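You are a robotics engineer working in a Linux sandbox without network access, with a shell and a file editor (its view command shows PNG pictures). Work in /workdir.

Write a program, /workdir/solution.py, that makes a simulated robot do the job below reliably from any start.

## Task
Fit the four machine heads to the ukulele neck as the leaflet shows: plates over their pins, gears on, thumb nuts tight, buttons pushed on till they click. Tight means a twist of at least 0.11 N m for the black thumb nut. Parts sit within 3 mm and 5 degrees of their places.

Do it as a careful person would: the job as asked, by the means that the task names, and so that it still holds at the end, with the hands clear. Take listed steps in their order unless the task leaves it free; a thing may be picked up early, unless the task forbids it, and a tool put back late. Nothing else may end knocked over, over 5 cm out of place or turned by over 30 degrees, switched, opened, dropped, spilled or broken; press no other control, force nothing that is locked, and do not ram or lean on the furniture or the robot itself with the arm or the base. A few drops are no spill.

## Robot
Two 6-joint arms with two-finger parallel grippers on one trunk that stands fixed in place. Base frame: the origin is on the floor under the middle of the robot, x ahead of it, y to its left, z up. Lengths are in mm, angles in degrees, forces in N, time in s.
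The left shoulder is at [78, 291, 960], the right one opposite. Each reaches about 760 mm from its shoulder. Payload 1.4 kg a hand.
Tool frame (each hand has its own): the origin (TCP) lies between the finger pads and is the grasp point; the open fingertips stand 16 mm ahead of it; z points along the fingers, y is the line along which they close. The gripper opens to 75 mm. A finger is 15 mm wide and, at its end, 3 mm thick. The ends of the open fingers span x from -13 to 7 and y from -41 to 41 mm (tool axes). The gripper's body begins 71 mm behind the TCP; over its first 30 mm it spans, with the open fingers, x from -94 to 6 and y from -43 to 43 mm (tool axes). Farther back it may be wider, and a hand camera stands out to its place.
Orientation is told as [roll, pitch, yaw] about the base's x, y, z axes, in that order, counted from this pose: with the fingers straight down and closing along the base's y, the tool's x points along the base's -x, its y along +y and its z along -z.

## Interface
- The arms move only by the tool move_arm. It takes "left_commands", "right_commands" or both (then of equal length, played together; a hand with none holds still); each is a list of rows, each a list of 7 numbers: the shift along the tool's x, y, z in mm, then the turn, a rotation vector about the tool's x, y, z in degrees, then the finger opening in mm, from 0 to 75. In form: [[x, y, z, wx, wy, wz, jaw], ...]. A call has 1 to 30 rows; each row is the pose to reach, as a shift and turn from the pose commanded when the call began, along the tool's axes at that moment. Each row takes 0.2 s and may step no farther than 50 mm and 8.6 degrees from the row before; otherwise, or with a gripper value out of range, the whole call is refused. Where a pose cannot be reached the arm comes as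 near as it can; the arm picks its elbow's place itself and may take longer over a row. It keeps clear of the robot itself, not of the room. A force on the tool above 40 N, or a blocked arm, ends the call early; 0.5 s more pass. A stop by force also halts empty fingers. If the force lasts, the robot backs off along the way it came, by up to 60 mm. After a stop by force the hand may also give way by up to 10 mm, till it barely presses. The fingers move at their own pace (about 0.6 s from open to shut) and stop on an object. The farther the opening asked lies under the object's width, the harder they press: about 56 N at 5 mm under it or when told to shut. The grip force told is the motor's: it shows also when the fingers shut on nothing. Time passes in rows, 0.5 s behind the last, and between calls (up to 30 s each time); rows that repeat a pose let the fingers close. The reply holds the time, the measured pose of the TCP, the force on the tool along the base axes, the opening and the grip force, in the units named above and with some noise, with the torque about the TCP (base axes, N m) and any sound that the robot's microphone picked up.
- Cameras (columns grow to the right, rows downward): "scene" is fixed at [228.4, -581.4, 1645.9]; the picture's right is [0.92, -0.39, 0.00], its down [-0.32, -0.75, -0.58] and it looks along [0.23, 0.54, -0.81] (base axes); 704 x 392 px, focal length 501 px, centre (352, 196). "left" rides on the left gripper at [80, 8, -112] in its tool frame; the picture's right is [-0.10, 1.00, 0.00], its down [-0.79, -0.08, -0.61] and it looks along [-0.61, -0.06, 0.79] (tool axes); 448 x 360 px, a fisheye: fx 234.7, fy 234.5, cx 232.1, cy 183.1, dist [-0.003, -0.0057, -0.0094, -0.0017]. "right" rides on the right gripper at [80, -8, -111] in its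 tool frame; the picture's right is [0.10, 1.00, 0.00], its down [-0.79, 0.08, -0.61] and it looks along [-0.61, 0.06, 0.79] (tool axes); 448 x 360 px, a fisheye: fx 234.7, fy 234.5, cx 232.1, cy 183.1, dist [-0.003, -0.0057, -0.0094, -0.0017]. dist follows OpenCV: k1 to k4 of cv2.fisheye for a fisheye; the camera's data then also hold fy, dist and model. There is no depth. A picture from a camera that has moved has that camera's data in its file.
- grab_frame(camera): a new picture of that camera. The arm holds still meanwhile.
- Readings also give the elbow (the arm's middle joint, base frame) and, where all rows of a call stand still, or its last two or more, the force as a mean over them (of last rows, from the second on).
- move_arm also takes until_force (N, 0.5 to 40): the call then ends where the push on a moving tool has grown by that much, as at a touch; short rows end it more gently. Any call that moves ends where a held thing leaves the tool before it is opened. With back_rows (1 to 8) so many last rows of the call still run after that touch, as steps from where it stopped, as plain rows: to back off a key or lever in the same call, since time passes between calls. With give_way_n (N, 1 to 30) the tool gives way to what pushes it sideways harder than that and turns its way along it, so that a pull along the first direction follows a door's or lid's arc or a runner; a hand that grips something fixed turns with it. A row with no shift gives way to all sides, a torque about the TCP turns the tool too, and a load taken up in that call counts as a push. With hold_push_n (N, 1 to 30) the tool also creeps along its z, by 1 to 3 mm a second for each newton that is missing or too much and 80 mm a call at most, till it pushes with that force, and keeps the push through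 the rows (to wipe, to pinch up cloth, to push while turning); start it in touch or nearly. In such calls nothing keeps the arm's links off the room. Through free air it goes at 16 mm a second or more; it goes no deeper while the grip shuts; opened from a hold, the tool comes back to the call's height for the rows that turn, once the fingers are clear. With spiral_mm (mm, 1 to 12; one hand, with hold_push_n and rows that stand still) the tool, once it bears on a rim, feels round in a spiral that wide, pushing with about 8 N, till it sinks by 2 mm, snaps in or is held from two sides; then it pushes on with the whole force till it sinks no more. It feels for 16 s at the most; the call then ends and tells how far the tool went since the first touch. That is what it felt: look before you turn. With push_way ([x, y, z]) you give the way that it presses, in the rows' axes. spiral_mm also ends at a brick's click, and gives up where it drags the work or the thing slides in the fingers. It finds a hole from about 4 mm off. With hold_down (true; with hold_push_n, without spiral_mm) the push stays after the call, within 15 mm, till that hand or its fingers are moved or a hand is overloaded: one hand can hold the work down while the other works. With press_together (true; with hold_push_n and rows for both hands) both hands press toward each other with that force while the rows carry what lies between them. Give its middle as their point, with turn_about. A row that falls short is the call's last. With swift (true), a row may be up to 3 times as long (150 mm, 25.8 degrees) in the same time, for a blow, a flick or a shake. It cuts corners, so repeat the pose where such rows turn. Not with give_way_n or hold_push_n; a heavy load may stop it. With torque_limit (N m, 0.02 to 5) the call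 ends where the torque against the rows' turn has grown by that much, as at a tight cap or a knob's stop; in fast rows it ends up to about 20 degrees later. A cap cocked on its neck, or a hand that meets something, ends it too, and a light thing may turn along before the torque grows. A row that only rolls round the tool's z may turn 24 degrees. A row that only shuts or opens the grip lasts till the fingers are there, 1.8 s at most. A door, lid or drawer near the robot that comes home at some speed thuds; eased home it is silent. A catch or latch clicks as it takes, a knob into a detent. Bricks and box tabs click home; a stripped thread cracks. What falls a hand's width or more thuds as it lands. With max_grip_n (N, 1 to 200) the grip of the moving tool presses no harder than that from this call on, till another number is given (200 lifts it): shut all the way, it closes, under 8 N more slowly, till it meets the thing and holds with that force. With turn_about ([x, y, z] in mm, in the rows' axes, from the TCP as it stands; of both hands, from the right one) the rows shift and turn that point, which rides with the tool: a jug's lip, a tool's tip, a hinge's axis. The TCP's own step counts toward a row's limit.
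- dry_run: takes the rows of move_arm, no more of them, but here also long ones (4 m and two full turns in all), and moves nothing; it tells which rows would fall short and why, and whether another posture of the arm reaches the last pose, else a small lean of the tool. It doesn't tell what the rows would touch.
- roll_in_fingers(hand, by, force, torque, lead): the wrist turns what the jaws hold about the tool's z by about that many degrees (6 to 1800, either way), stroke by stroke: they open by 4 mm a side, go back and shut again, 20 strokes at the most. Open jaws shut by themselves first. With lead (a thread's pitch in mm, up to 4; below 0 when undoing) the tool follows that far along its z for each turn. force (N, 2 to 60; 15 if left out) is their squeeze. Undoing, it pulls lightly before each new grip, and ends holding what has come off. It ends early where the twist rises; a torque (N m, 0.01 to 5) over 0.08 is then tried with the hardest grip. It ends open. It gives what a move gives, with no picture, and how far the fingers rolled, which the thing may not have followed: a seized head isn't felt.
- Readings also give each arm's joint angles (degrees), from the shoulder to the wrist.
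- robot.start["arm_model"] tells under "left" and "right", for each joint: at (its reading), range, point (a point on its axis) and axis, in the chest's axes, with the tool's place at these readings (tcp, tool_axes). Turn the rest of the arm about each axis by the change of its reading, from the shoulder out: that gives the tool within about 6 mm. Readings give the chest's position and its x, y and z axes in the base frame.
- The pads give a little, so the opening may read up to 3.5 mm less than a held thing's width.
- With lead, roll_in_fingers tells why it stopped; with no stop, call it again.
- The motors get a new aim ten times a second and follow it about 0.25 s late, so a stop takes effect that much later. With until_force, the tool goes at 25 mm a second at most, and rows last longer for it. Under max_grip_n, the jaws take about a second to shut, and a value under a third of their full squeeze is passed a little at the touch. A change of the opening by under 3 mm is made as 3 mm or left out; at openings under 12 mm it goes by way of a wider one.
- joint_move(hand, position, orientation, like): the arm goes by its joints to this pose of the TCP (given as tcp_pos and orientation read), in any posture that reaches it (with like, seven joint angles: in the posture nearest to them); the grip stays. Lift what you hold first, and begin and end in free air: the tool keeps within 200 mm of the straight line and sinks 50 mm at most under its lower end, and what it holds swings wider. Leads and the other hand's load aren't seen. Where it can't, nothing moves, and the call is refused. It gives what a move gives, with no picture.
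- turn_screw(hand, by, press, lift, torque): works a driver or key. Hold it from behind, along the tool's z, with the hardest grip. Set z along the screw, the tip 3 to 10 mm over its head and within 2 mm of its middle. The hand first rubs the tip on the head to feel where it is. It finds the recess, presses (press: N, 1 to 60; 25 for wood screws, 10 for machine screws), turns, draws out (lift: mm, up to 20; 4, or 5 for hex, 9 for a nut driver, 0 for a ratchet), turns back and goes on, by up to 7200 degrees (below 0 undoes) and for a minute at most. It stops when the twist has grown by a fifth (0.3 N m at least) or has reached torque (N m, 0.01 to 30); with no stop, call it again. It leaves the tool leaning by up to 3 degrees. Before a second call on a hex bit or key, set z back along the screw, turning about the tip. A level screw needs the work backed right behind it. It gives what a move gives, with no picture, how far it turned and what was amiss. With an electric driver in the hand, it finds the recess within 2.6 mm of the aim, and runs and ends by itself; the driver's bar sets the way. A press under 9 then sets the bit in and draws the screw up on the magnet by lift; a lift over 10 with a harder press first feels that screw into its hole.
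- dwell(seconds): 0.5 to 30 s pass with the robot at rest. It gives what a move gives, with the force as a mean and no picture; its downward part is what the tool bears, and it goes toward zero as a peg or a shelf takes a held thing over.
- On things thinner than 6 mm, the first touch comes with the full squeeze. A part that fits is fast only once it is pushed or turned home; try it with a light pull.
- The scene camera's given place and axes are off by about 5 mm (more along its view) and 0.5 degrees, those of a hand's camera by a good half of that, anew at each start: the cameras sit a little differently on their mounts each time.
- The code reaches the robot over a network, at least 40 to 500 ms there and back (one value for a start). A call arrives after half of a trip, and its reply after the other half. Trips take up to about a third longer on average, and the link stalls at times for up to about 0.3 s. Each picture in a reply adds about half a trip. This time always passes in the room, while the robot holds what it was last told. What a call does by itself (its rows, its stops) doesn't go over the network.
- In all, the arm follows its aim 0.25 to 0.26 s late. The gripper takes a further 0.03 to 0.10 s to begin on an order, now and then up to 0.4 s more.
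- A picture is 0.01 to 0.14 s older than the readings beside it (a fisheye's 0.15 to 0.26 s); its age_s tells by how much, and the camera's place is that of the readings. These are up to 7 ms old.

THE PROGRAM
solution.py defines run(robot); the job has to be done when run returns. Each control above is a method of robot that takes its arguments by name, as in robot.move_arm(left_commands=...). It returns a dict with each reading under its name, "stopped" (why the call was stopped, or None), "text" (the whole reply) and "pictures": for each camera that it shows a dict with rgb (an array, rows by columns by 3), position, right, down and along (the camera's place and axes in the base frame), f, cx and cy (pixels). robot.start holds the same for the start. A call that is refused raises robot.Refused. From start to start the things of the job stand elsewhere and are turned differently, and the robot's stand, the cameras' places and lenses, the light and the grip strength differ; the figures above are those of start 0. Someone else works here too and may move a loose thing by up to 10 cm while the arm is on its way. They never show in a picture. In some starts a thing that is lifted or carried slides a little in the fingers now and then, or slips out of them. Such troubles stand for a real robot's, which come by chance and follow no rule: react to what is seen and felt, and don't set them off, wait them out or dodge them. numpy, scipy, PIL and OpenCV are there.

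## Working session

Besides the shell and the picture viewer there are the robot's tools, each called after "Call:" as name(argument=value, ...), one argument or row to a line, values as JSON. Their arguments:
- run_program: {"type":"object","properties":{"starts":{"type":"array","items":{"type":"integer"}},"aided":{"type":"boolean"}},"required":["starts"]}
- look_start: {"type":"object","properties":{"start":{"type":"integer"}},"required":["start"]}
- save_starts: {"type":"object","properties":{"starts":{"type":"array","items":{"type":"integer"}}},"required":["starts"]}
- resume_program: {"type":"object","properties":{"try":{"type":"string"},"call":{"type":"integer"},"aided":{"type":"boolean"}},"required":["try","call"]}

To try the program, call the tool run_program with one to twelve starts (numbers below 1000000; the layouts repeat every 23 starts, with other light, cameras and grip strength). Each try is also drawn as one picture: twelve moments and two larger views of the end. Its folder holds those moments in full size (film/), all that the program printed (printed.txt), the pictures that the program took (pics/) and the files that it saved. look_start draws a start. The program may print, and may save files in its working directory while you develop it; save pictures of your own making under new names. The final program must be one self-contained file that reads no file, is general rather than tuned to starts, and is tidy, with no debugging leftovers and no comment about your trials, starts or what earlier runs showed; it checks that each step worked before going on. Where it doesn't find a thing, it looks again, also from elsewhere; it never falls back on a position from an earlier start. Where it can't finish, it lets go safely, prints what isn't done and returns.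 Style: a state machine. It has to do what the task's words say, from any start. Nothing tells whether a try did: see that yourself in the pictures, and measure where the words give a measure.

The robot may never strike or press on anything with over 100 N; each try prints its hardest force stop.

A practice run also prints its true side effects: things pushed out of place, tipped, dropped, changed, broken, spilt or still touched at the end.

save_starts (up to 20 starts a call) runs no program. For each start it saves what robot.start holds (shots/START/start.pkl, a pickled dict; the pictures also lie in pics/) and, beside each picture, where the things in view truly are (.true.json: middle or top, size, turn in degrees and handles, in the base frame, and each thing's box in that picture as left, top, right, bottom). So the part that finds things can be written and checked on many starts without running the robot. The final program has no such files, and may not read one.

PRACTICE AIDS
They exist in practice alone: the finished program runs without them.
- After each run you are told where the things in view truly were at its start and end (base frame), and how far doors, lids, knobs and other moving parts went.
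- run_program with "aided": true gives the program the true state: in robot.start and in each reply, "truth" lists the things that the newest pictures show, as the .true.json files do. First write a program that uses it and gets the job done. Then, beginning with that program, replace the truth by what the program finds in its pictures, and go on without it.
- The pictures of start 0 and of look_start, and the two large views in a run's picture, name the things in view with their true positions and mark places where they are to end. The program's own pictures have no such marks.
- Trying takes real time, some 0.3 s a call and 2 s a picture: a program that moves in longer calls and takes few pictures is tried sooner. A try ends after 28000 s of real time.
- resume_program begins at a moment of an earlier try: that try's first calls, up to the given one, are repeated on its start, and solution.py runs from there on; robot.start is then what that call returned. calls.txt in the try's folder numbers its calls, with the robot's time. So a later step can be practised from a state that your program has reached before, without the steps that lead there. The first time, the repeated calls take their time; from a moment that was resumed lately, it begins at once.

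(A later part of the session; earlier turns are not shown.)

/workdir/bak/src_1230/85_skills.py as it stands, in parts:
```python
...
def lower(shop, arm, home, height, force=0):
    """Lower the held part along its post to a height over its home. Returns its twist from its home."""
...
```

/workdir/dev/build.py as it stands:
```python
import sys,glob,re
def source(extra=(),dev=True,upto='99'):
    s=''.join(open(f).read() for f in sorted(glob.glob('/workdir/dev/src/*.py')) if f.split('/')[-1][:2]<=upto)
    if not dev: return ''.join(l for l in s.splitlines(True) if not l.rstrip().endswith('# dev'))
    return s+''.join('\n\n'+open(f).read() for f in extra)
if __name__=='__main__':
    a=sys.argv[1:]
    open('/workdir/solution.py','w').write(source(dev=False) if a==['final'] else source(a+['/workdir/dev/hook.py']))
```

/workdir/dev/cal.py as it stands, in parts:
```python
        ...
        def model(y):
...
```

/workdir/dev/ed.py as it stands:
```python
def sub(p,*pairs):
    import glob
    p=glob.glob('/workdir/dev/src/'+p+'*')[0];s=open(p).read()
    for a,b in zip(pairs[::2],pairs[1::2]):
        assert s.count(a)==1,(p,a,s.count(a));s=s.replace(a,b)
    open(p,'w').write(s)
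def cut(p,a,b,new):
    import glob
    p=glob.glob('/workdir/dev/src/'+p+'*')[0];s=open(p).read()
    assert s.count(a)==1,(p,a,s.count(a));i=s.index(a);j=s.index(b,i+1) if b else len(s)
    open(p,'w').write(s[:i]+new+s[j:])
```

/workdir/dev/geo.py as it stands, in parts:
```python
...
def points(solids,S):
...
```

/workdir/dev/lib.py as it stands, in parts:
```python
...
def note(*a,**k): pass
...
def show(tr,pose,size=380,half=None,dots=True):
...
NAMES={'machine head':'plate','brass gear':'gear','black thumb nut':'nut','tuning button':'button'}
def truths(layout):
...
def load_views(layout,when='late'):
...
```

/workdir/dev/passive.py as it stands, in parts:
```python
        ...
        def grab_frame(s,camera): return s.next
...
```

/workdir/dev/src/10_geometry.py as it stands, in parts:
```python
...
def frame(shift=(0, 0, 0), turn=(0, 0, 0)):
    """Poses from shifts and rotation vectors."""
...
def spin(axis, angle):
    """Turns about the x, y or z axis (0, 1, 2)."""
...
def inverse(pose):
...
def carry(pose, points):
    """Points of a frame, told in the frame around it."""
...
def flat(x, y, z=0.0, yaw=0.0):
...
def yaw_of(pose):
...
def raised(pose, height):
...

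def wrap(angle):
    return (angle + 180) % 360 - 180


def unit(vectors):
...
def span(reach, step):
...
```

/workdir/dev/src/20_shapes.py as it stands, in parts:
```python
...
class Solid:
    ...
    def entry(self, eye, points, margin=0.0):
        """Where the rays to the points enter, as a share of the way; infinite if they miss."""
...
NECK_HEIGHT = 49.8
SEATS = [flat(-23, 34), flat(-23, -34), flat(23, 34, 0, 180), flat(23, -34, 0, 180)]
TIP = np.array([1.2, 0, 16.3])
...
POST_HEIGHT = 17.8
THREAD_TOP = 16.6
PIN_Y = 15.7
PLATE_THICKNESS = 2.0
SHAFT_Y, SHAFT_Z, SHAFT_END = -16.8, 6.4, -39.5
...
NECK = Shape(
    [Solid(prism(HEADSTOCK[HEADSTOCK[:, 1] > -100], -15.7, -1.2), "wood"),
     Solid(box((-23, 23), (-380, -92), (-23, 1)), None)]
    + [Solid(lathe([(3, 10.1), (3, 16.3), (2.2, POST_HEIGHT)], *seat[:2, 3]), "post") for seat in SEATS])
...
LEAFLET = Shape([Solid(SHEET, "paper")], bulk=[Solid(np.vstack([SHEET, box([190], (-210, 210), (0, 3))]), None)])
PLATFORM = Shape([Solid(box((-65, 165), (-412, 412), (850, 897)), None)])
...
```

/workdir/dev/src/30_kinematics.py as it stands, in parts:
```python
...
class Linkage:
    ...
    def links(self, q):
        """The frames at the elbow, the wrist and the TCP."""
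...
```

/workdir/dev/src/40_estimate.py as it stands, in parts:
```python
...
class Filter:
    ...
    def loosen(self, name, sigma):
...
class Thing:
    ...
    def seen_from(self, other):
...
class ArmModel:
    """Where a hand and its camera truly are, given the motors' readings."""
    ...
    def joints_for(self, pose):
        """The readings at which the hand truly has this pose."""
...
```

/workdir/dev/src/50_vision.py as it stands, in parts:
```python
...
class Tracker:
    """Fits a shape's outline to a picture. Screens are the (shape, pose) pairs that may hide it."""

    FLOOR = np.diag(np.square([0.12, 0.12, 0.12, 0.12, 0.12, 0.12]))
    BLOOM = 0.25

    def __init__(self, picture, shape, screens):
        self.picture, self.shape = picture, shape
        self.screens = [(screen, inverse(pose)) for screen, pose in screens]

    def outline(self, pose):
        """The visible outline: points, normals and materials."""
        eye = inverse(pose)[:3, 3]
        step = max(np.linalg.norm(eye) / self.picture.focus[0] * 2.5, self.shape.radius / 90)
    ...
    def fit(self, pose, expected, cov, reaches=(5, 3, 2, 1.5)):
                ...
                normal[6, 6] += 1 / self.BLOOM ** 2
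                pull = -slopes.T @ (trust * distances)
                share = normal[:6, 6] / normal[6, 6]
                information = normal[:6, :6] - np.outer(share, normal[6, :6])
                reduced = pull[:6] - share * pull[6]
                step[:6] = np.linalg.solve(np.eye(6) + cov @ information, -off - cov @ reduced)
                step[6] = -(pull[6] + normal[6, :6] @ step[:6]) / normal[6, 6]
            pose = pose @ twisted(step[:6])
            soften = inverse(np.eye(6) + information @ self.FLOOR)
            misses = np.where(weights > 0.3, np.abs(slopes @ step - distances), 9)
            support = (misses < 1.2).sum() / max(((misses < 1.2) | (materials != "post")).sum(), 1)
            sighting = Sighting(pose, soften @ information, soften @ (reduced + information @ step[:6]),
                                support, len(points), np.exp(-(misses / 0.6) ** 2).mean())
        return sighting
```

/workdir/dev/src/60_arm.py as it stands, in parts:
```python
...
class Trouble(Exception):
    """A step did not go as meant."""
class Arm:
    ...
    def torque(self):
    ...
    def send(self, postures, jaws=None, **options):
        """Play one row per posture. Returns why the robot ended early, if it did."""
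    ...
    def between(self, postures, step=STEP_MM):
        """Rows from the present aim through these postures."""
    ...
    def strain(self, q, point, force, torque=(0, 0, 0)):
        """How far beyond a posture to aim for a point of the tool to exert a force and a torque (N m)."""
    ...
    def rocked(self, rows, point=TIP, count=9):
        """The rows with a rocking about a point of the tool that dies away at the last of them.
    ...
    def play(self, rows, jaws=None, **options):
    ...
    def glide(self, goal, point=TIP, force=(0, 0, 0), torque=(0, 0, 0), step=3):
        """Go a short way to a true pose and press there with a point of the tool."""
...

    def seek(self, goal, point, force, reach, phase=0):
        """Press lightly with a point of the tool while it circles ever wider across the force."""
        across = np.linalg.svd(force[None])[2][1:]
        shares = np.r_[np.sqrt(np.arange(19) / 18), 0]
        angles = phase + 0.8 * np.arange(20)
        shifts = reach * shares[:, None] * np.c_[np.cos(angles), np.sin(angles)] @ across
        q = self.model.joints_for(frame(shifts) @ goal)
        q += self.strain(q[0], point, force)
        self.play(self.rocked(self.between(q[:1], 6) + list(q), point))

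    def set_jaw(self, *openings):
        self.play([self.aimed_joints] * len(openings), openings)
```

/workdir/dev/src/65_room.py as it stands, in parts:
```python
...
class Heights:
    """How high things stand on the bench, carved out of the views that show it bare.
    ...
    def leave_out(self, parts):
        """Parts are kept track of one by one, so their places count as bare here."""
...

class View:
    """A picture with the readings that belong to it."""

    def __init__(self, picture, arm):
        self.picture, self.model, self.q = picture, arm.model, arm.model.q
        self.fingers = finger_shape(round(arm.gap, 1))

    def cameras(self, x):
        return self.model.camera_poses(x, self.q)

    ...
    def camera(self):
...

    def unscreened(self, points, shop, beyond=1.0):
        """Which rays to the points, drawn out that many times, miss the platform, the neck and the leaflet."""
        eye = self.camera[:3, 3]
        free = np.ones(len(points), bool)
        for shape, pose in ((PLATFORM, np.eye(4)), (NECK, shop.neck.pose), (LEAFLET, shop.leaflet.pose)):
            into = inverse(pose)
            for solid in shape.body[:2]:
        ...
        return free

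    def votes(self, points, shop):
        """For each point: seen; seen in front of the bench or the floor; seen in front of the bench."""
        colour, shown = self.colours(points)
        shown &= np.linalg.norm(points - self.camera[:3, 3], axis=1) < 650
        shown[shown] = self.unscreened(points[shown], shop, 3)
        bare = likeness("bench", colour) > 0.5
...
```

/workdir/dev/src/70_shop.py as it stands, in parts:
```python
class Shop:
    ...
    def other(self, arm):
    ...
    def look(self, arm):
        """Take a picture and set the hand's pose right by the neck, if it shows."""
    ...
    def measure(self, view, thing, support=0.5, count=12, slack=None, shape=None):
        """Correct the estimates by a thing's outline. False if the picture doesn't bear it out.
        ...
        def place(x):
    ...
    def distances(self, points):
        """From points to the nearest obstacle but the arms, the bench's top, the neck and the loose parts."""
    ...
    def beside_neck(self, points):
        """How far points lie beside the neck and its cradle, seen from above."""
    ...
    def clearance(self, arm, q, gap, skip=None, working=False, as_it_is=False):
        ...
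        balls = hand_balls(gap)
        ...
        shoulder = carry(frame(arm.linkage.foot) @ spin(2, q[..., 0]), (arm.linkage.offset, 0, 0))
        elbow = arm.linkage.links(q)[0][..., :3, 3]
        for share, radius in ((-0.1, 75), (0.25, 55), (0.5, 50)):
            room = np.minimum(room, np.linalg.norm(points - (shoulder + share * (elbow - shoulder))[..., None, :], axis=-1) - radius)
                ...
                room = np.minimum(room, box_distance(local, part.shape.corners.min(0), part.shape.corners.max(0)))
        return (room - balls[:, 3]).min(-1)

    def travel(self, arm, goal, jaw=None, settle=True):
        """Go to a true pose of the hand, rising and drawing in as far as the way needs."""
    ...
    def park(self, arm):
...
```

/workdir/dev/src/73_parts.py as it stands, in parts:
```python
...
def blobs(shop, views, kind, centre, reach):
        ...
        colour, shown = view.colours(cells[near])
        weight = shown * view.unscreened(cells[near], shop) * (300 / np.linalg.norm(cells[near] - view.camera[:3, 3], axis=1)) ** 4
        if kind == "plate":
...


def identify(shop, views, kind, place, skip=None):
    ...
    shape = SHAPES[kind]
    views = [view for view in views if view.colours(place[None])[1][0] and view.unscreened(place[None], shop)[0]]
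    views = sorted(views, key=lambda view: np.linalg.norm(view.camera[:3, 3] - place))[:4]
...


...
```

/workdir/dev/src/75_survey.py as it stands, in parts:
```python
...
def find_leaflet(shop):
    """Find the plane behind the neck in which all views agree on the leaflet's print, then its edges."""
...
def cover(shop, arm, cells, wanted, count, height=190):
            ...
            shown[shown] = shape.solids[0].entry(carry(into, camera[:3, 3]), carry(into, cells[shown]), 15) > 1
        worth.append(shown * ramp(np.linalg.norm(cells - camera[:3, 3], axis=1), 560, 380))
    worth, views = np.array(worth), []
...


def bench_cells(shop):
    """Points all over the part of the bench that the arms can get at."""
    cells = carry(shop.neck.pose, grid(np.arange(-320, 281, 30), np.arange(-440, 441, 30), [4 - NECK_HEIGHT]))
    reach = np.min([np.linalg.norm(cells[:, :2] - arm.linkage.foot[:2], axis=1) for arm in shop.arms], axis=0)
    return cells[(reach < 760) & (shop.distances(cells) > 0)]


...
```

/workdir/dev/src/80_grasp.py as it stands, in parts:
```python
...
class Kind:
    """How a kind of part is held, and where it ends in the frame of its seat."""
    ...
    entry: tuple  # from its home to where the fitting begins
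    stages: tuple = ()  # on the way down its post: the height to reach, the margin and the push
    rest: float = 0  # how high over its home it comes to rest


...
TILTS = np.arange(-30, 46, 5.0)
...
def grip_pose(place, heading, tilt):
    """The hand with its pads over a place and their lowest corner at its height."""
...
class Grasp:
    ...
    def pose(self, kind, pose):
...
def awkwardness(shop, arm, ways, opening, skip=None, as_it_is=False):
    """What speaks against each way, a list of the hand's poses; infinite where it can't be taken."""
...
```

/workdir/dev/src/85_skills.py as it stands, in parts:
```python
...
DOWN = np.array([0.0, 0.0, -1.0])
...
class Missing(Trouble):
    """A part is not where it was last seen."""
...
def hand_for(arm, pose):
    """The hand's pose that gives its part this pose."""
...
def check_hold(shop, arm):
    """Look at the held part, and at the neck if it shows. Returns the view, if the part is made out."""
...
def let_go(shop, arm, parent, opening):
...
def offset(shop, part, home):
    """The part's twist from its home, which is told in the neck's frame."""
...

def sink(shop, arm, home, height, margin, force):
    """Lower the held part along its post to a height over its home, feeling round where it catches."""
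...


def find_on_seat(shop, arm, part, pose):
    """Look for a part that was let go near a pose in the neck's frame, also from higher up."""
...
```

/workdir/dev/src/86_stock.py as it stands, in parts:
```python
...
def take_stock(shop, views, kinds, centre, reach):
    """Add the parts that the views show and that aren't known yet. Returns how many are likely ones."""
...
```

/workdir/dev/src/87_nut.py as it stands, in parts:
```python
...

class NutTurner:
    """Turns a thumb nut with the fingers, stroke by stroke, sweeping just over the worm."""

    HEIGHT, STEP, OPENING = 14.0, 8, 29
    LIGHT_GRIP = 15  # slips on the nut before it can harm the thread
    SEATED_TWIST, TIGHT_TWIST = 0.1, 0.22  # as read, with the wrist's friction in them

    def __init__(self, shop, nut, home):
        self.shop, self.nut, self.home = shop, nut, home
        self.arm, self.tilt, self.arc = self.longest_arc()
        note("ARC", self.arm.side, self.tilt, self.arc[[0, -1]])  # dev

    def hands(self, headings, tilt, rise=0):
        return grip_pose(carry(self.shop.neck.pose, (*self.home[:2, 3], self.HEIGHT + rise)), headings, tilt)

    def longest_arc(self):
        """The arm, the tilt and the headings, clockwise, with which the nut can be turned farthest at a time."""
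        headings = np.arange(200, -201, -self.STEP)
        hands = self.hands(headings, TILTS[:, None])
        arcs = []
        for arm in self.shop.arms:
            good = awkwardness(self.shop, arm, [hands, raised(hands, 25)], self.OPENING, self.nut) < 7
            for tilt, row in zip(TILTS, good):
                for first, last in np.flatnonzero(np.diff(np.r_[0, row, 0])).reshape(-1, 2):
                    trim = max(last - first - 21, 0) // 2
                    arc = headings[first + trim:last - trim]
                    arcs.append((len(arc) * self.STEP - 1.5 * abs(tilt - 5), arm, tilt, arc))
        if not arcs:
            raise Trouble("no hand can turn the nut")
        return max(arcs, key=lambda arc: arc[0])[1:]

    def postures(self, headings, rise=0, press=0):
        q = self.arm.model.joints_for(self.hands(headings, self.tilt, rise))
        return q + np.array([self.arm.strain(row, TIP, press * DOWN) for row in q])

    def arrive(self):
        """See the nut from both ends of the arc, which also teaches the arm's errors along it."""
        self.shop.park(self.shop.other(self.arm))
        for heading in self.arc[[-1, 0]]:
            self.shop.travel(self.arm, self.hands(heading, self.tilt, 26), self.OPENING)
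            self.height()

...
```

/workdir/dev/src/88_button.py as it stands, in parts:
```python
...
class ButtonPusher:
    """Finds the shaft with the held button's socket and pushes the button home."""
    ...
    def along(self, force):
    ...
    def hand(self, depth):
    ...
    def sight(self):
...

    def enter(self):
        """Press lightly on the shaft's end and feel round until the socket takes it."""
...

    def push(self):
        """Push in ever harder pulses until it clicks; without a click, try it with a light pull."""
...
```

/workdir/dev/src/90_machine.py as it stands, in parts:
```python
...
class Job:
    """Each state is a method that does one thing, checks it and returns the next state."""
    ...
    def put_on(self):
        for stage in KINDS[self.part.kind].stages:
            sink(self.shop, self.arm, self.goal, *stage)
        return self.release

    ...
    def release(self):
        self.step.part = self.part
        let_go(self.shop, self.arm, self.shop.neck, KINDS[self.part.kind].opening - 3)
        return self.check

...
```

```bash
cd /workdir && cat dev/t2.py dev/x_exp.py dev/lib.py dev/cache.py dev/cachev.py; ls out out/shops | head -80 | tr '\n' ' '
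```

```text
from lib import *
import sys
def real_parts(shop,L):
    out=[]
    for k in KINDS:
        c=sorted([p for p in shop.parts if p.kind==k],key=lambda p:-p.trust)
        out+=[p for p in c if p.trust>.45][:4]
    return out
def taking(shop,p): return grasp_costs(shop,p.kind,p.pose[None],HEADINGS if KINDS[p.kind].is_round else np.array([0.,180]),p).min()
for L in map(int,sys.argv[1:]):
    shop=load_shop(L);shop.parts=real_parts(shop,L);t=time.time()
    print('LAYOUT',L,'neck',shop.neck.pose[:3,3].round(),round(yaw_of(shop.neck.pose)))
    line=[]
    for p in shop.parts:
        if shop.beside_neck(p.middle)<45 and taking(shop,p)>14:
            s=plan_slide(shop,p) if len(free_shifts(shop,p)) else None
            line.append(f'{p.kind} {p.middle[:2].round().astype(int)} '+(f'{s.cost:.0f}' if s else 'NOSHIFT'))
            if s and s.arm: lay(shop,p,frame(s.shift)@p.pose,0)
    print('   clear',*line)
    for kind in KINDS:
        line=[]
        for seat in range(4):
            home=shop.neck.pose@SEATS[seat]@frame(KINDS[kind].home)
            loose=[p for p in shop.parts if p.kind==kind and p.parent is shop.bench]
            if not loose: continue
            part=min(loose,key=lambda p:min(plan_move(shop,p,home,False).cost,40)+min(taking(shop,p),30))
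            text=f"{part.middle[:2].round().astype(int)}"
            for k in range(5):
                pl=plan_move(shop,part,home)
                if pl.cost>32:
                    s=plan_slide(shop,part) if len(free_shifts(shop,part)) else None
                    if s and s.arm: text+=f' slide({pl.cost:.0f})';lay(shop,part,frame(s.shift)@part.pose,0);continue
                if not np.isfinite(pl.cost): text+=' FAIL';break
                text+=f" {pl.grasp.arm.side[0]}{pl.grasp.tilt:.0f}{'' if pl.direct else 'via'}:{pl.cost:.0f}"
                if pl.direct: break
                lay(shop,part,pl.goal,0)
            else: text+=' LOOP'
            line.append(text)
            part.put(shop.neck,SEATS[seat]@frame(KINDS[kind].home),np.zeros(6));shop.fitted.add((kind,seat))
        print('  ',kind,' | '.join(line),flush=True)
def taking(shop,p): return grasp_costs(shop,p.kind,p.pose[None],HEADINGS if KINDS[p.kind].is_round else np.array([0.,180]),p).min()
def truth(shop,arm,name):
    r=shop.robot.grab_frame(camera=arm.side);t=r.get('truth') or []
    t=t if isinstance(t,list) else next(v for v in t.values() if isinstance(v,list))
    return [(a['centre'],a['yaw'],a['tilt']) for a in t if name in a['name']]
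def run(robot):
    job=Job(robot);job.survey();shop=job.shop
    shop.parts=[p for k in KINDS for p in sorted([p for p in shop.parts if p.kind==k and p.trust>.6],key=lambda p:-p.trust)[:4]]
    lf=shop.leaflet.seen_from(shop.neck)
    if lf[0,3]<65:
        place=carry(shop.leaflet.pose@spin(1,30),(0,0,100));way=shop.leaflet.pose[:3,0]
        arm=min(shop.arms,key=lambda a:np.linalg.norm(a.linkage.foot-place));shop.park(shop.other(arm))
        hand=hand_pose(place,bearing(way),38)
        shop.travel(arm,frame(-20*way+[0,0,15])@hand,0);shop.look(arm)
        for d in range(-10,46,5):
            arm.glide(frame(d*way)@hand)
            note('LEAF',d,(carry(arm.pose,TIP)-place)@way,carry(arm.pose,TIP)[2]-place[2],arm.force,arm.reply.get('heard'))
            if np.linalg.norm(arm.force)>12: break
        arm.glide(frame(-20*way+[0,0,15])@hand,step=8);shop.park(arm)
        note('LEAF truth',truth(shop,arm,'leaflet'))
    for part in shop.parts:
        if taking(shop,part)>14 and len(free_shifts(shop,part)):
            s=plan_slide(shop,part);note('SLIDE',part.kind,part.middle,s.cost,s.shift)
            if s.arm is None: continue
            try:
                arm=s.arm;shop.park(shop.other(arm));shop.travel(arm,raised(s.hand,22),0)
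                note('confirm',confirm(shop,shop.look(arm),part))
                slide(shop,part,s)
                note('after',shop.measure(shop.look(arm),part,slack=slack_of(part,3*ON_BENCH)),part.middle,taking(shop,part))
            except Trouble as t: note('TROUBLE',t)
    for arm in shop.arms: shop.park(arm)
import os;os.environ.setdefault("OMP_NUM_THREADS","1");os.environ.setdefault("OPENBLAS_NUM_THREADS","1")
import sys,json,pickle,time,os,glob
sys.path.insert(0,'/workdir/dev')
from build import source
from mont import mont
_own=os.environ.get('SOL')
if _own: exec(compile(open(glob.glob(f'/workdir/runs/{_own}*')[0]+'/solution.py').read().split('import pickle as _pickle')[0],'own.py','exec'))
else: exec(compile(source(),'solution.py','exec'))
np.set_printoptions(suppress=True,precision=2,linewidth=190)
def note(*a,**k): pass
def trace(*a,**k): pass
def overlay(rgb,uv,size=380,cols=None,half=None):
    m=(uv.min(0)+uv.max(0))/2;h=half or np.clip(np.ptp(uv,axis=0).max()/2+8,20,230);z=size/2/h
    M=np.array([[-z,0,size/2+z*m[0]],[0,-z,size/2+z*m[1]]]);im=cv2.warpAffine(np.ascontiguousarray(rgb[...,::-1]),M,(size,size),flags=cv2.INTER_CUBIC)
    for i,p in enumerate(uv@M[:,:2].T+M[:,2]):
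        if cols is not False: cv2.circle(im,tuple((p*16).astype(int)),18,(0,255,0) if cols is None else cols[i],-1,cv2.LINE_AA,4)
    return im
def show(tr,pose,size=380,half=None,dots=True):
    P,N,M=tr.outline(pose)
    rgb=(255*(tr.picture.light/255)**(1/2.2)).round().astype(np.uint8)
    if len(P)<2: return cv2.resize(rgb[::-1,::-1,::-1],(size,size))
    uv,n=tr.pixels(pose,P,N);d,w=tr.picture.edges(uv,n,M,1.5)
    return overlay(rgb,uv,size,dots and [(0,255,0) if a>.3 and abs(b)<1.2 else (255,0,255) for a,b in zip(w,d)],half)
def sheet(ims,cols=5,path='/workdir/out/m.png'):
    ims=list(ims)
    while len(ims)%cols and len(ims)>cols: ims.append(0*ims[0])
    cv2.imwrite(path,np.vstack([np.hstack(ims[i:i+cols]) for i in range(0,len(ims),cols)]))
def label(im,text):
    for k,t in enumerate(text.split('\n')): cv2.putText(im,t,(3,14+15*k),0,.45,(255,255,0),1,cv2.LINE_AA)
    return im
def cases(pattern='*',**want):
    return [c for f in sorted(glob.glob(f'/workdir/out/cases/{pattern}.pkl')) for c in pickle.load(open(f,'rb')) if all(c[k]==v for k,v in want.items())]
def case_tracker(c,shape):
    pic=Picture(dict(c['data'],rgb=cv2.imread(c['file'])[...,::-1].copy()),c['colour'])
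    table=dict(SHAPES,NECK=NECK,LEAFLET=LEAFLET,PLATFORM=PLATFORM,fingers=finger_shape(round(c['gap'],1)))
    return Tracker(pic,shape,[(table[n],p) for n,p in c['screens']])
def plot(series,size=(250,230),title='',lim=None):
    "series: list of (x,y) arrays"
    im=np.full((size[1],size[0],3),40,np.uint8);X=np.concatenate([np.ravel(s[0]) for s in series]);Y=np.concatenate([np.ravel(s[1]) for s in series])
    lo,hi=(np.array([X.min(),Y.min()]),np.array([X.max(),Y.max()])) if lim is None else map(np.array,lim)
    f=lambda x,y:np.c_[10+(x-lo[0])/(hi[0]-lo[0]+1e-9)*(size[0]-20),size[1]-10-(y-lo[1])/(hi[1]-lo[1]+1e-9)*(size[1]-45)].astype(np.int32)
    cv2.polylines(im,[f(np.array([lo[0],hi[0]]),np.zeros(2)),f(np.zeros(2),np.array([lo[1],hi[1]]))],False,(90,90,90))
    for (x,y),c in zip(series,itertools.cycle([(0,255,0),(0,160,255),(255,200,0),(255,0,255),(255,255,255),(0,0,255)])):
        p=f(np.asarray(x),np.asarray(y));cv2.polylines(im,[p],False,c,1,cv2.LINE_AA)
        for a in p: cv2.circle(im,tuple(map(int,a)),2,c,-1)
    cv2.rectangle(im,(0,0),size,(0,0,0),2)
    return label(im,f'{title}\nx {lo[0]:.1f}..{hi[0]:.1f} y {lo[1]:.2f}..{hi[1]:.2f}')
def load_shop(layout):
    "a shop as surveyed, without views"
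    s=pickle.load(open(f'/workdir/out/shops/{layout}.pkl','rb'))
    class R: start=s['start']
    shop=Shop(R())
    for k,v in s['arms'].items(): shop.belief.mean[shop.belief.blocks[k]]=v
    shop.bench=Thing(shop.belief,'bench',None,None,s['bench'],np.zeros(6))
    shop.neck=Thing(shop.belief,'neck',NECK,shop.bench,inverse(s['bench'])@s['neck'],np.zeros(6))
    shop.leaflet=Thing(shop.belief,'leaflet',LEAFLET,shop.bench,inverse(s['bench'])@s['leaflet'],np.zeros(6))
    for kind,pose,trust in s['parts']:
        p=Thing(shop.belief,kind,SHAPES[kind],shop.bench,inverse(s['bench'])@pose,np.zeros(6));p.trust=trust;shop.parts.append(p)
    shop.heights=Heights.__new__(Heights);shop.heights.__dict__.update(s['heights'])
    return shop
NAMES={'machine head':'plate','brass gear':'gear','black thumb nut':'nut','tuning button':'button'}
def truths(layout):
    out={}
    for f in glob.glob(f'/workdir/shots/{layout}/pics/*.true.json'):
        d=json.load(open(f));d=d if isinstance(d,list) else next(v for v in d.values() if isinstance(v,list))
        for t in d: out[t['name'],tuple(t['centre'])]=t
    return list(out.values())
def load_views(layout,when='late'):
    s=pickle.load(open(f'/workdir/out/shops/v{layout}.pkl','rb'));w=s[when]
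    class R: start=s['start']
    shop=Shop(R())
    for k,v in w['arms'].items(): shop.belief.mean[shop.belief.blocks[k]]=v
    shop.bench=Thing(shop.belief,'bench',None,None,w['bench'],np.zeros(6))
    shop.neck=Thing(shop.belief,'neck',NECK,shop.bench,inverse(w['bench'])@w['neck'],np.zeros(6))
    for c in s['views'][:w['count']]:
        arm=shop.arms[SIDES.index(c['side'])];v=View(Picture(dict(c['data'],rgb=cv2.imread(c['file'])[...,::-1].copy()),c['colour']),arm)
        v.q=c['q'];v.fingers=finger_shape(round(c['gap'],1));v.n=c['n'];shop.survey.append(v)
    return shop
"cache surveyed shops: python3 dev/cache.py RUN..."
from passive import *
import lib,sys
for run in sys.argv[1:]:
    t=time.time()
    shop=surveyed(run);shop.heights=Heights(shop);shop.heights.leave_out([])
    take_stock(shop,shop.survey,KINDS,shop.neck.pose[:3,3],480)
    start=int(run.split('start')[1])
    state=dict(start=shop.robot.start,mean=shop.belief.mean,
        arms={(a.side,n):shop.belief.mean[shop.belief.blocks[a.side,n]] for a in shop.arms for n in ArmModel.DOUBTS},
        bench=shop.bench.pose,neck=shop.neck.pose,leaflet=shop.leaflet.pose,parts=[(p.kind,p.pose,p.trust) for p in shop.parts],
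        heights={k:v for k,v in shop.heights.__dict__.items()})
    pickle.dump(state,open(f'/workdir/out/shops/{start%23}.pkl','wb'));print(run,time.time()-t,flush=True)
"cache the survey's views with their cameras: early (before the leaflet is known) and at the end"
from passive import *
import sys
for run in sys.argv[1:]:
    d=glob.glob(f'/workdir/runs/{run}*')[0];L=int(run.split('start')[1])%23
    lines=open(d+'/notes.txt').read().splitlines()
    n0=int(next(l for l in lines if '] leaflet' in l).split()[0][1:]);n1=int(next(l for l in lines if 'SURVEYED' in l).split()[0][1:])
    start,log=pickle.load(open(d+'/log.pkl','rb'))
    files=sorted((f for f in glob.glob(d+'/pics/*.png') if '/000_' not in f),key=lambda f:int(f.split('/')[-1].split('_')[0]))
    out={}
    def snap(shop): return dict(arms={(a.side,n):shop.belief.mean[shop.belief.blocks[a.side,n]].copy() for a in shop.arms for n in ArmModel.DOUBTS},bench=shop.bench.pose,neck=shop.neck.pose,count=len(shop.views))
    def each(shop,n,v):
        v.gap=v.arm.gap;v.n=n
        if n<=n0 and shop.neck: out['early']=snap(shop)
    shop=passive(run,n1,each);out['late']=snap(shop);out['start']=start
    out['views']=[dict(side=v.arm.side,q=v.q,gap=v.gap,file=f,colour=v.picture.bench_colour,data=log[v.n-1][2]['pictures'][v.arm.side],n=v.n) for v,f in zip(shop.views.values(),files)]
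    pickle.dump(out,open(f'/workdir/out/shops/v{L}.pkl','wb'))
out: 008_start19.pkl 009_start16.pkl a.txt b.txt c1.txt c2.txt c3.txt cases h0.png h1.png h10.png h11.png h12.png h13.png h14.png h15.png h16.png h17.png h18.png h19.png h2.png h20.png h21.png h22.png h3.png h4.png h5.png h6.png h7.png h8.png h9.png m.png m03.png m1.png m18.png m2.png shops  out/shops: 0.pkl 1.pkl 10.pkl 11.pkl 12.pkl 13.pkl 14.pkl 15.pkl 16.pkl 17.pkl 18.pkl 19.pkl 2.pkl 20.pkl 21.pkl 22.pkl 3.pkl 4.pkl 5.pkl 6.pkl 7.pkl 8.pkl 9.pkl v0.pkl v1.pkl v10.pkl v11.pkl v12.pkl v13.pkl v14.pkl v15.pkl v16.pkl v17.pkl v18.pkl v19.pkl v2.pkl v20.pkl v21.pkl v22.pkl v3.pkl 
```

```bash
cd /workdir && cp -r dev/src bak/src_027 && cat > /tmp/e.py <<'EOF'
import sys;sys.path.insert(0,'/workdir/dev')
from ed import *
cut('60','    def seek(','    def set_jaw','''    def coax(self, goal, point, press, drag, lean, captive):
        """Work a hole over the peg on whose end its rim has caught.

        One side of the rim leans ahead, dips past the end and is drawn against the peg's flank. That
        centres the hole, which is then righted. A captive hole is first pushed to the other side."""
        marks = [(0, 0, 0, 0.5), (4, 1, -0.8, 1)] if captive else [(0, 1, 0, 0), (3, 1, 0, 1)]
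        marks = np.array(marks + [(10, 1, 1, 1), (12, 1, 1, 1), (17, 0, 0.5, 1), (19, 0, 0, 1)])
        leans, drags, presses = (np.interp(np.arange(20), marks[:, 0], column) for column in marks.T[1:])
        q = self.model.joints_for(leaned(goal, point, press, drag, lean * leans))
        q += [self.strain(row, point, a * drag + b * press) for row, a, b in zip(q, drags, presses)]
        self.play(self.rocked(self.between(q[:1], 6) + list(q[1:]), point))

''')
sub('10','''def wrap(angle):''','''def leaned(pose, point, ahead, behind, angle):
    """The pose turned about a point of it, so that what lies one way from there lags in going ahead."""
    pivot = frame(carry(pose, point))
    return pivot @ frame(turn=np.multiply.outer(angle, unit(np.cross(ahead, behind)))) @ inverse(pivot) @ pose


def wrap(angle):''')
sub('50','''            soften = inverse(np.eye(6) + information @ self.FLOOR)
''','''            ray = np.r_[inverse(pose)[:3, 3], 0, 0, 0] * self.BLOOM / self.shape.radius
            soften = inverse(np.eye(6) + information @ (self.FLOOR + np.outer(ray, ray)))
''')
cut('87','class NutTurner',None,'''class NutTurner:
    """Turns a thumb nut with the fingers, stroke by stroke, sweeping just over the worm."""

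    HEIGHT, STEP, OPENING = 13.0, 12, 29
    LIGHT_GRIP = 15  # slips on the nut before it can harm the thread
    SEATED_TWIST, TIGHT_TWIST = 0.1, 0.25  # as read, with the wrist's friction in them

    def __init__(self, shop, nut, home):
        self.shop, self.nut, self.home = shop, nut, home
        self.arm, self.tilt, self.arc = self.best_arc()
        note("ARC", self.arm.side, self.tilt, self.arc[[0, -1]])  # dev

    def hands(self, headings, tilt, rise=0):
        return grip_pose(carry(self.shop.neck.pose, (*self.home[:2, 3], self.HEIGHT + rise)), headings, tilt)

    def best_arc(self):
        """The arm, the tilt and the headings, clockwise, for long strokes with an upright hand."""
        headings = np.arange(204, -205, -self.STEP)
        hands = self.hands(headings, TILTS[:, None])
        arcs = []
        for arm in self.shop.arms:
            good = awkwardness(self.shop, arm, [hands, raised(hands, 25)], self.OPENING, self.nut) < 8
            for tilt, row in zip(TILTS, good):
                for first, last in np.flatnonzero(np.diff(np.r_[0, row, 0])).reshape(-1, 2):
                    trim = max(last - first - 15, 0) // 2
                    arc = headings[first + trim:last - trim]
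                    if len(arc) > 3:
                        arcs.append((np.log(len(arc) - 2) - (tilt / 30) ** 2, arm, tilt, arc))
        if not arcs:
            raise Trouble("no hand can turn the nut")
        return max(arcs, key=lambda arc: arc[0])[1:]

    def postures(self, headings, rise=0, press=0):
        q = self.arm.model.joints_for(self.hands(headings, self.tilt, rise))
        return q + np.array([self.arm.strain(row, TIP, press * DOWN) for row in q])

    def arrive(self):
        """See the nut from both ends of the arc, which also teaches the arm's errors along it."""
        self.shop.park(self.shop.other(self.arm))
        for heading in self.arc[[-1, 0]]:
            self.shop.travel(self.arm, self.hands(heading, self.tilt, 26), self.OPENING)
            self.height()

    def height(self):
        """How high over its home the nut is seen; infinite if it doesn't show."""
        self.shop.belief.loosen(self.nut, [0, 0, 1.5, 0, 0, 0])
        seen = self.shop.measure(self.shop.look(self.arm), self.nut, 0.4)
        note("HEIGHT", seen, offset(self.shop, self.nut, self.home))  # dev
        return offset(self.shop, self.nut, self.home)[2] if seen else np.inf

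    def straddle(self):
        """Have the open fingers either side of the nut, at the arc's beginning."""
        goal = self.hands(self.arc[0], self.tilt)
        for _ in range(3):
            off = carry(self.arm.pose, TIP) - carry(goal, TIP)
            note("straddle", off)  # dev
            if np.linalg.norm(off[:2]) < 2.5 and abs(off[2]) < 1.8:
                return
            self.arm.glide(goal)

    def stroke(self):
        """Turn through the arc with a light grip and come back open. Returns the twist at its end."""
        self.straddle()
        arm = self.arm
        rows = [arm.aimed_joints] * 5 + list(self.postures(self.arc[1:], press=1.5))
        slipped = arm.send(rows, 0, max_grip_n=self.LIGHT_GRIP, swift=True)
        twist, gap = arm.torque[2], arm.gap
        note("STROKE", "gap", gap, slipped, arm.force, arm.torque, arm.model.lag[5], arm.reply.get("heard"))  # dev
        self.go_back()
        if not slipped and abs(gap - KINDS["nut"].width) > 4:
            raise Missing("the thumb nut is not between the fingers")
        return np.inf if slipped else twist

    def go_back(self):
        arm = self.arm
        now = np.linalg.norm(self.postures(self.arc) - arm.model.q, axis=1).argmin()
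        back = self.postures(np.linspace(self.arc[now], self.arc[0], now * 3 // 4 + 2), rise=2.5)
        rows = [arm.model.q] * 3 + list(back) + arm.rocked(self.postures(self.arc[:1]), count=7)
        arm.play(rows, self.OPENING, max_grip_n=200, swift=True)

    def run_down(self):
        """Turn until the nut bears on the gear."""
        sweep = self.arc[0] - self.arc[-1]
        for count in range(4300 // sweep):
            stiff = self.stroke() > self.SEATED_TWIST
            if (stiff or count % 5 == 4) and self.height() < (1.2 if stiff else -0.3):
                return
        raise Trouble("the thumb nut does not run down")

    def tighten(self):
        """Turn with the full grip by a few degrees at a time until the twist is felt twice running."""
        self.straddle()
        arm, felt = self.arm, 0
        arm.set_jaw(20, 0, 0, 0)
        for q in self.postures(np.arange(self.arc[0], self.arc[-1], -3), press=1):
            if felt == 2 or arm.send([q]) or abs(arm.gap - KINDS["nut"].width) > 4.5:
                break
            felt = felt + 1 if arm.torque[2] > self.TIGHT_TWIST else 0
            note("TIGHTEN", arm.torque, arm.gap, arm.model.lag[5], arm.reply.get("heard"))  # dev
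        if felt < 2:
            self.go_back()
        else:
            let_go(self.shop, arm, None, self.OPENING)
        return felt == 2
''')
cut('85','def sink(','def find_on_seat','''def lower(shop, arm, home, height, force=0, aside=(0, 0)):
    """Bring the held part to a height over its home and press. Returns the height that it gets to."""
    point = arm.held.seen_from(arm.model)[:3, 3]
    arm.glide(hand_for(arm, shop.neck.pose @ flat(*aside, height) @ home), point, force * DOWN)
    note("lower", height, force, offset(shop, arm.held, home), arm.force)  # dev
    return offset(shop, arm.held, home)[2]


def ring(count, radius):
    """Places to try, the first in the middle, then ever farther out."""
    turns = np.arange(count)
    return radius * np.sqrt(turns / (count - 1))[:, None] * np.c_[np.cos(2.4 * turns), np.sin(2.4 * turns)]


def thread(shop, arm, home):
    """Get the held part's hole over the tip of its post, lifting off and looking again where it misses."""
    kind = KINDS[arm.held.kind]
    for aside in ring(7, 2.5):
        if lower(shop, arm, home, kind.threaded, 3 * (kind.name == "thumb nut"), aside) < kind.threaded + kind.margin:
            return
        lower(shop, arm, home, kind.entry[2] - 1)
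        check_hold(shop, arm)
    raise Trouble(f"the {kind.name} misses its post")


def work_down(shop, arm, home, height, attempt, lean=6, press=2.0, drag=2.5):
    """Coax the held part past what it has caught on at a height."""
    angle = 2.4 * attempt
    way = arm.pose[:3, 1] * np.cos(angle) + np.cross(arm.pose[:3, 1], DOWN) * np.sin(angle)
    goal = hand_for(arm, shop.neck.pose @ raised(home, height))
    arm.coax(goal, arm.held.seen_from(arm.model)[:3, 3], press * DOWN, drag * way, lean, True)
    note("coax", attempt, offset(shop, arm.held, home), arm.force)  # dev
    return offset(shop, arm.held, home)[2]


def sink(shop, arm, home):
    """Get the held part past the shoulder of its post and down to its home."""
    kind = KINDS[arm.held.kind]
    shoulder = SHOULDER - kind.home[2]
    height = lower(shop, arm, home, shoulder - 3.5)
    for attempt in range(6):
        if height < shoulder - 2:
            return lower(shop, arm, home, 0, 3)
        height = work_down(shop, arm, home, shoulder - 1, attempt)
    raise Trouble(f"the {kind.name} does not go down its post")


''')
cut('80','    stages: tuple','TILTS =','''    threaded: float = 0  # a height over its home at which its hole is surely round the post
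    margin: float = 0
    rest: float = 0  # how high over its home it comes to rest


KINDS = {
    "plate": Kind("machine head plate", (0, SHAFT_Y, PLATE_THICKNESS), (0, 5, PLATE_THICKNESS), 8, 18, False,
                  (0, 0, 0), (0, 0, 22), 13, 2.5),
    "gear": Kind("brass gear", (0, 0, 2), (0, 0, 8), 24, 38, True, (0, 0, PLATE_THICKNESS), (0, 0, 20), 11, 2.5),
    "nut": Kind("thumb nut", (0, 0, 2), (0, 0, 10), 18, 32, True, (0, 0, PLATE_THICKNESS + 8), (0, 0, 11), 6, 1, 6.2),
    "button": Kind("tuning button", (-1, 0, 0), (0, 0, 9), 27.5, 41, False, (-43.5, SHAFT_Y, SHAFT_Z - 4.5), (-15, 0, 0)),
}
''')
sub('20','THREAD_TOP = 16.6\n','SHOULDER = 10.1\n')
sub('90','''        for stage in KINDS[self.part.kind].stages:
            sink(self.shop, self.arm, self.goal, *stage)
''','''        thread(self.shop, self.arm, self.goal)
        if self.part.kind != "nut":
            sink(self.shop, self.arm, self.goal)
''','''        self.step.part = self.part
        let_go''','''        self.step.part = self.part
        self.shop.fitted.add((self.step.kind, self.step.seat))
        let_go''')
cut('88','    def enter(','    def push(','''    def offer(self, attempt, lean=10, press=1.2, drag=1.5, aside=2.0, bias=np.zeros(3)):
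        """Set the socket askew on a corner of the shaft's end and coax it on."""
        arm, axes = self.arm, (self.shop.neck.pose @ self.home)[:3, :3]
        way = axes @ unit(np.array([0, 0.8 * (-1) ** (attempt // 2), 0.6 * (-1) ** attempt]))
        tipping = axes @ unit(np.array([0, 0.6 * (-1) ** (attempt // 2), 0.8 * (-1) ** attempt]))
        goal = frame(bias - aside * way) @ self.hand(self.MOUTH + 1.5)
        askew = leaned(goal, self.socket, axes[:, 0], tipping, lean)
        arm.glide(frame(-5 * axes[:, 0]) @ askew, self.socket)
        arm.glide(askew, self.socket)
        note("askew", axes.T @ (carry(arm.pose, self.socket) - carry(goal, self.socket)), arm.force)  # dev
        arm.coax(goal, self.socket, self.along(press), drag * tipping, lean, False)
        note("OFFER", attempt, self.off, arm.force)  # dev
        return self.off[0] > self.MOUTH + 2.5 and np.abs(self.off[1:3]).max() < 3.5

    def withdraw(self):
        """Back straight off the shaft, or away from beside it."""
        arm = self.arm
        arm.glide(frame(self.along(self.MOUTH - 5 - self.off[0])) @ arm.pose, self.socket)

    def enter(self):
        for attempt in range(8):
            self.sight()
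            if self.offer(attempt):
                return
            self.withdraw()
        raise Trouble("the button's socket does not find the shaft")

''')
EOF
python3 /tmp/e.py && grep -n "THREAD_TOP" dev/src/*.py; cat > dev/x_bed.py <<'EOF'
def truth(shop,arm,name):
    r=shop.robot.grab_frame(camera=arm.side);t=r.get('truth') or []
    t=t if isinstance(t,list) else next(v for v in t.values() if isinstance(v,list))
    return [(a['centre'],a['yaw'],a['tilt']) for a in t if name in a['name'] and a['centre'][2]>775]
class Bed(Job):
    def put_on(self):
        shop,arm,home=self.shop,self.arm,self.goal;kind=KINDS[self.part.kind];rnd=shop.random
        thread(shop,arm,home)
        if self.part.kind=='nut': return self.release
        shoulder=SHOULDER-kind.home[2]
        note('HEADING',self.part.kind,yaw_of(inverse(shop.neck.pose@SEATS[self.step.seat])@hand_for(arm,shop.neck.pose@home)@spin(1,180)),self.plan.grasp.tilt)
        variants=[(6,2,2.5),(0,2,2.5),(4,1.5,1.8),(8,2,2)]
        for trial in range(12 if self.part.kind=='gear' else 4):
            v=variants[trial%4];a=rnd.uniform(0,7);aside=np.array([np.cos(a),np.sin(a)])*(1 if self.part.kind=='gear' else 2)
            h=lower(shop,arm,home,shoulder-3.5,0,aside);hs=[h]
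            for attempt in range(3):
                if h<shoulder-2: break
                h=work_down(shop,arm,home,shoulder-1,attempt+trial,*v);hs.append(h)
            if trial%4==0 and h<shoulder-2: hs.append(-100+lower(shop,arm,home,0,3))
            note('TRIAL',self.part.kind,v,np.array(hs))
            lower(shop,arm,home,shoulder+3)
            if trial%4==3: check_hold(shop,arm)
        sink(shop,arm,home)
        return self.release
    def push_on(self):
        shop,arm=self.shop,self.arm
        p=ButtonPusher(shop,arm,self.steps['plate',self.step.seat].part)
        variants=[(10,1.2,1.5,2.0),(0,1.0,0,0),(10,.8,.9,1.5),(6,1.2,1.2,1.2)]
        for trial in range(20):
            if trial%4==0: p.sight()
            v=variants[trial%4];ok=p.offer(trial//4,*v)
            note('TRIAL button',v,trial//4,ok,p.off)
            p.withdraw()
        p.enter();p.push();self.goal=p.home
        return self.release
    def after_trouble(self,state):
        self.n=getattr(self,'n',0)+1
        return self.report if self.n>4 else Job.after_trouble(self,state)
def run(robot):
    job=Bed(robot);seat=int(abs(robot.start['left_tcp_pos'][0])*10)%4
    job.steps={k:v for k,v in job.steps.items() if k[1]==seat};note('SEAT',seat)
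    job.run()
EOF
python3 - <<'EOF'
import pickle
for L in range(23):
    s=pickle.load(open(f'/workdir/shots/{L}/start.pkl','rb'));print(L,int(abs(s['left_tcp_pos'][0])*10)%4,end='; ')
EOF
```

```text
0 1; 1 3; 2 2; 3 0; 4 2; 5 3; 6 0; 7 0; 8 1; 9 1; 10 0; 11 2; 12 3; 13 3; 14 3; 15 2; 16 0; 17 3; 18 1; 19 2; 20 0; 21 0; 22 1; 
```

```bash
cd /workdir && cat > /tmp/e.py <<'EOF'
import sys;sys.path.insert(0,'/workdir/dev')
from ed import *
sub('50','''    BLOOM = 0.25
''','''    BLOOM = 0.25  # how much too wide or narrow an outline may seem, in pixels
    SIZE_DOUBT = 0.25
''','* self.BLOOM / self.shape.radius','* self.SIZE_DOUBT / self.shape.radius')
cut('65','    def unscreened(','    def votes(','')
sub('65','''class View:
''','''def unscreened(shop, eye, points, beyond=1.0, margin=2):
    """Which rays from the eye to the points, drawn out that many times, miss the platform, the neck and the leaflet."""
    free = np.ones(len(points), bool)
    for shape, pose, doubt in ((PLATFORM, np.eye(4), 12), (NECK, shop.neck.pose, 0), (LEAFLET, shop.leaflet.pose, 4)):
        into = inverse(pose)
        for solid in shape.body[:2]:
            free[free] = solid.entry(carry(into, eye), carry(into, points[free]), margin + doubt) > beyond
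    return free


class View:
''','self.unscreened(points[shown], shop, 3)','unscreened(shop, self.camera[:3, 3], points[shown], 3)')
sub('73','view.unscreened(cells[near], shop)','unscreened(shop, view.camera[:3, 3], cells[near])',
    'view.unscreened(place[None], shop)[0]','unscreened(shop, view.camera[:3, 3], place[None])[0]')
cut('75','''        for shape, pose in ((PLATFORM''','        worth.append','''        shown[shown] = unscreened(shop, camera[:3, 3], cells[shown], margin=10)
''')
sub('75','''np.arange(-320, 281, 30), np.arange(-440, 441, 30), [4 - NECK_HEIGHT]))''','''span(320, 22), span(440, 30), [4 - NECK_HEIGHT]))''',
 '''(shop.distances(cells) > 0)]''','''(shop.distances(cells) > 0) & (shop.beside_neck(cells) > 10)]''')
sub('70','''        elbow = arm.linkage.links(q)[0][..., :3, 3]
''','''        elbow, wrist = (link[..., :3, 3] for link in arm.linkage.links(q)[:2])
''','''        return (room - balls[:, 3]).min(-1)
''','''        forearm = self.distances(np.stack([wrist, (3 * wrist + elbow) / 4], -2)) - 42
        return np.minimum((room - balls[:, 3]).min(-1), forearm.min(-1))
''')
EOF
python3 /tmp/e.py && cat > dev/refresh.py <<'EOF'
from lib import *
import sys
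for L in map(int,sys.argv[1:]):
    t=time.time();shop=load_views(L);find_leaflet(shop);shop.heights=Heights(shop);shop.heights.leave_out([])
    take_stock(shop,shop.survey,KINDS,shop.neck.pose[:3,3],480)
    state=dict(start=shop.robot.start,mean=shop.belief.mean,
        arms={(a.side,n):shop.belief.mean[shop.belief.blocks[a.side,n]] for a in shop.arms for n in ArmModel.DOUBTS},
        bench=shop.bench.pose,neck=shop.neck.pose,leaflet=shop.leaflet.pose,parts=[(p.kind,p.pose,p.trust) for p in shop.parts],
        heights={k:v for k,v in shop.heights.__dict__.items()})
    pickle.dump(state,open(f'/workdir/out/shops/{L}.pkl','wb'));print(L,round(time.time()-t),flush=True)
EOF
python3 dev/refresh.py 14 && python3 dev/build.py dev/x_bed.py && (nohup sh -c 'python3 dev/refresh.py 0 1 2 3 4 5 6 7 8 9 10 11 12 13 15 16 17 18 19 20 21 22; python3 dev/t2.py 0 1 2 3 4 5 6 7 8 9 10 11 12 13 14 15 16 17 18 19 20 21 22' > out/t2.txt 2>&1 &) ; python3 - <<'EOF'
import sys;sys.path.insert(0,'/workdir/dev')
from lib import *
for L in (0,5):
    for t in truths(L):
        if t['name'] not in NAMES: print(L,{k:v for k,v in t.items() if k!='box'})
EOF
```

```text
14 41
0 {'name': 'lamp jewel', 'centre': [402.0, 280.0, 751.0], 'size': [21.0, 21.0, 22.0], 'yaw': -90.0, 'tilt': 0, 'foot_top_z': [740.0, 762.0]}
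5 {'name': 'fuse cap', 'centre': [402.0, 288.0, 749.0], 'size': [18.0, 18.0, 18.0], 'yaw': -90.0, 'tilt': 0, 'foot_top_z': [740.0, 758.0]}
```

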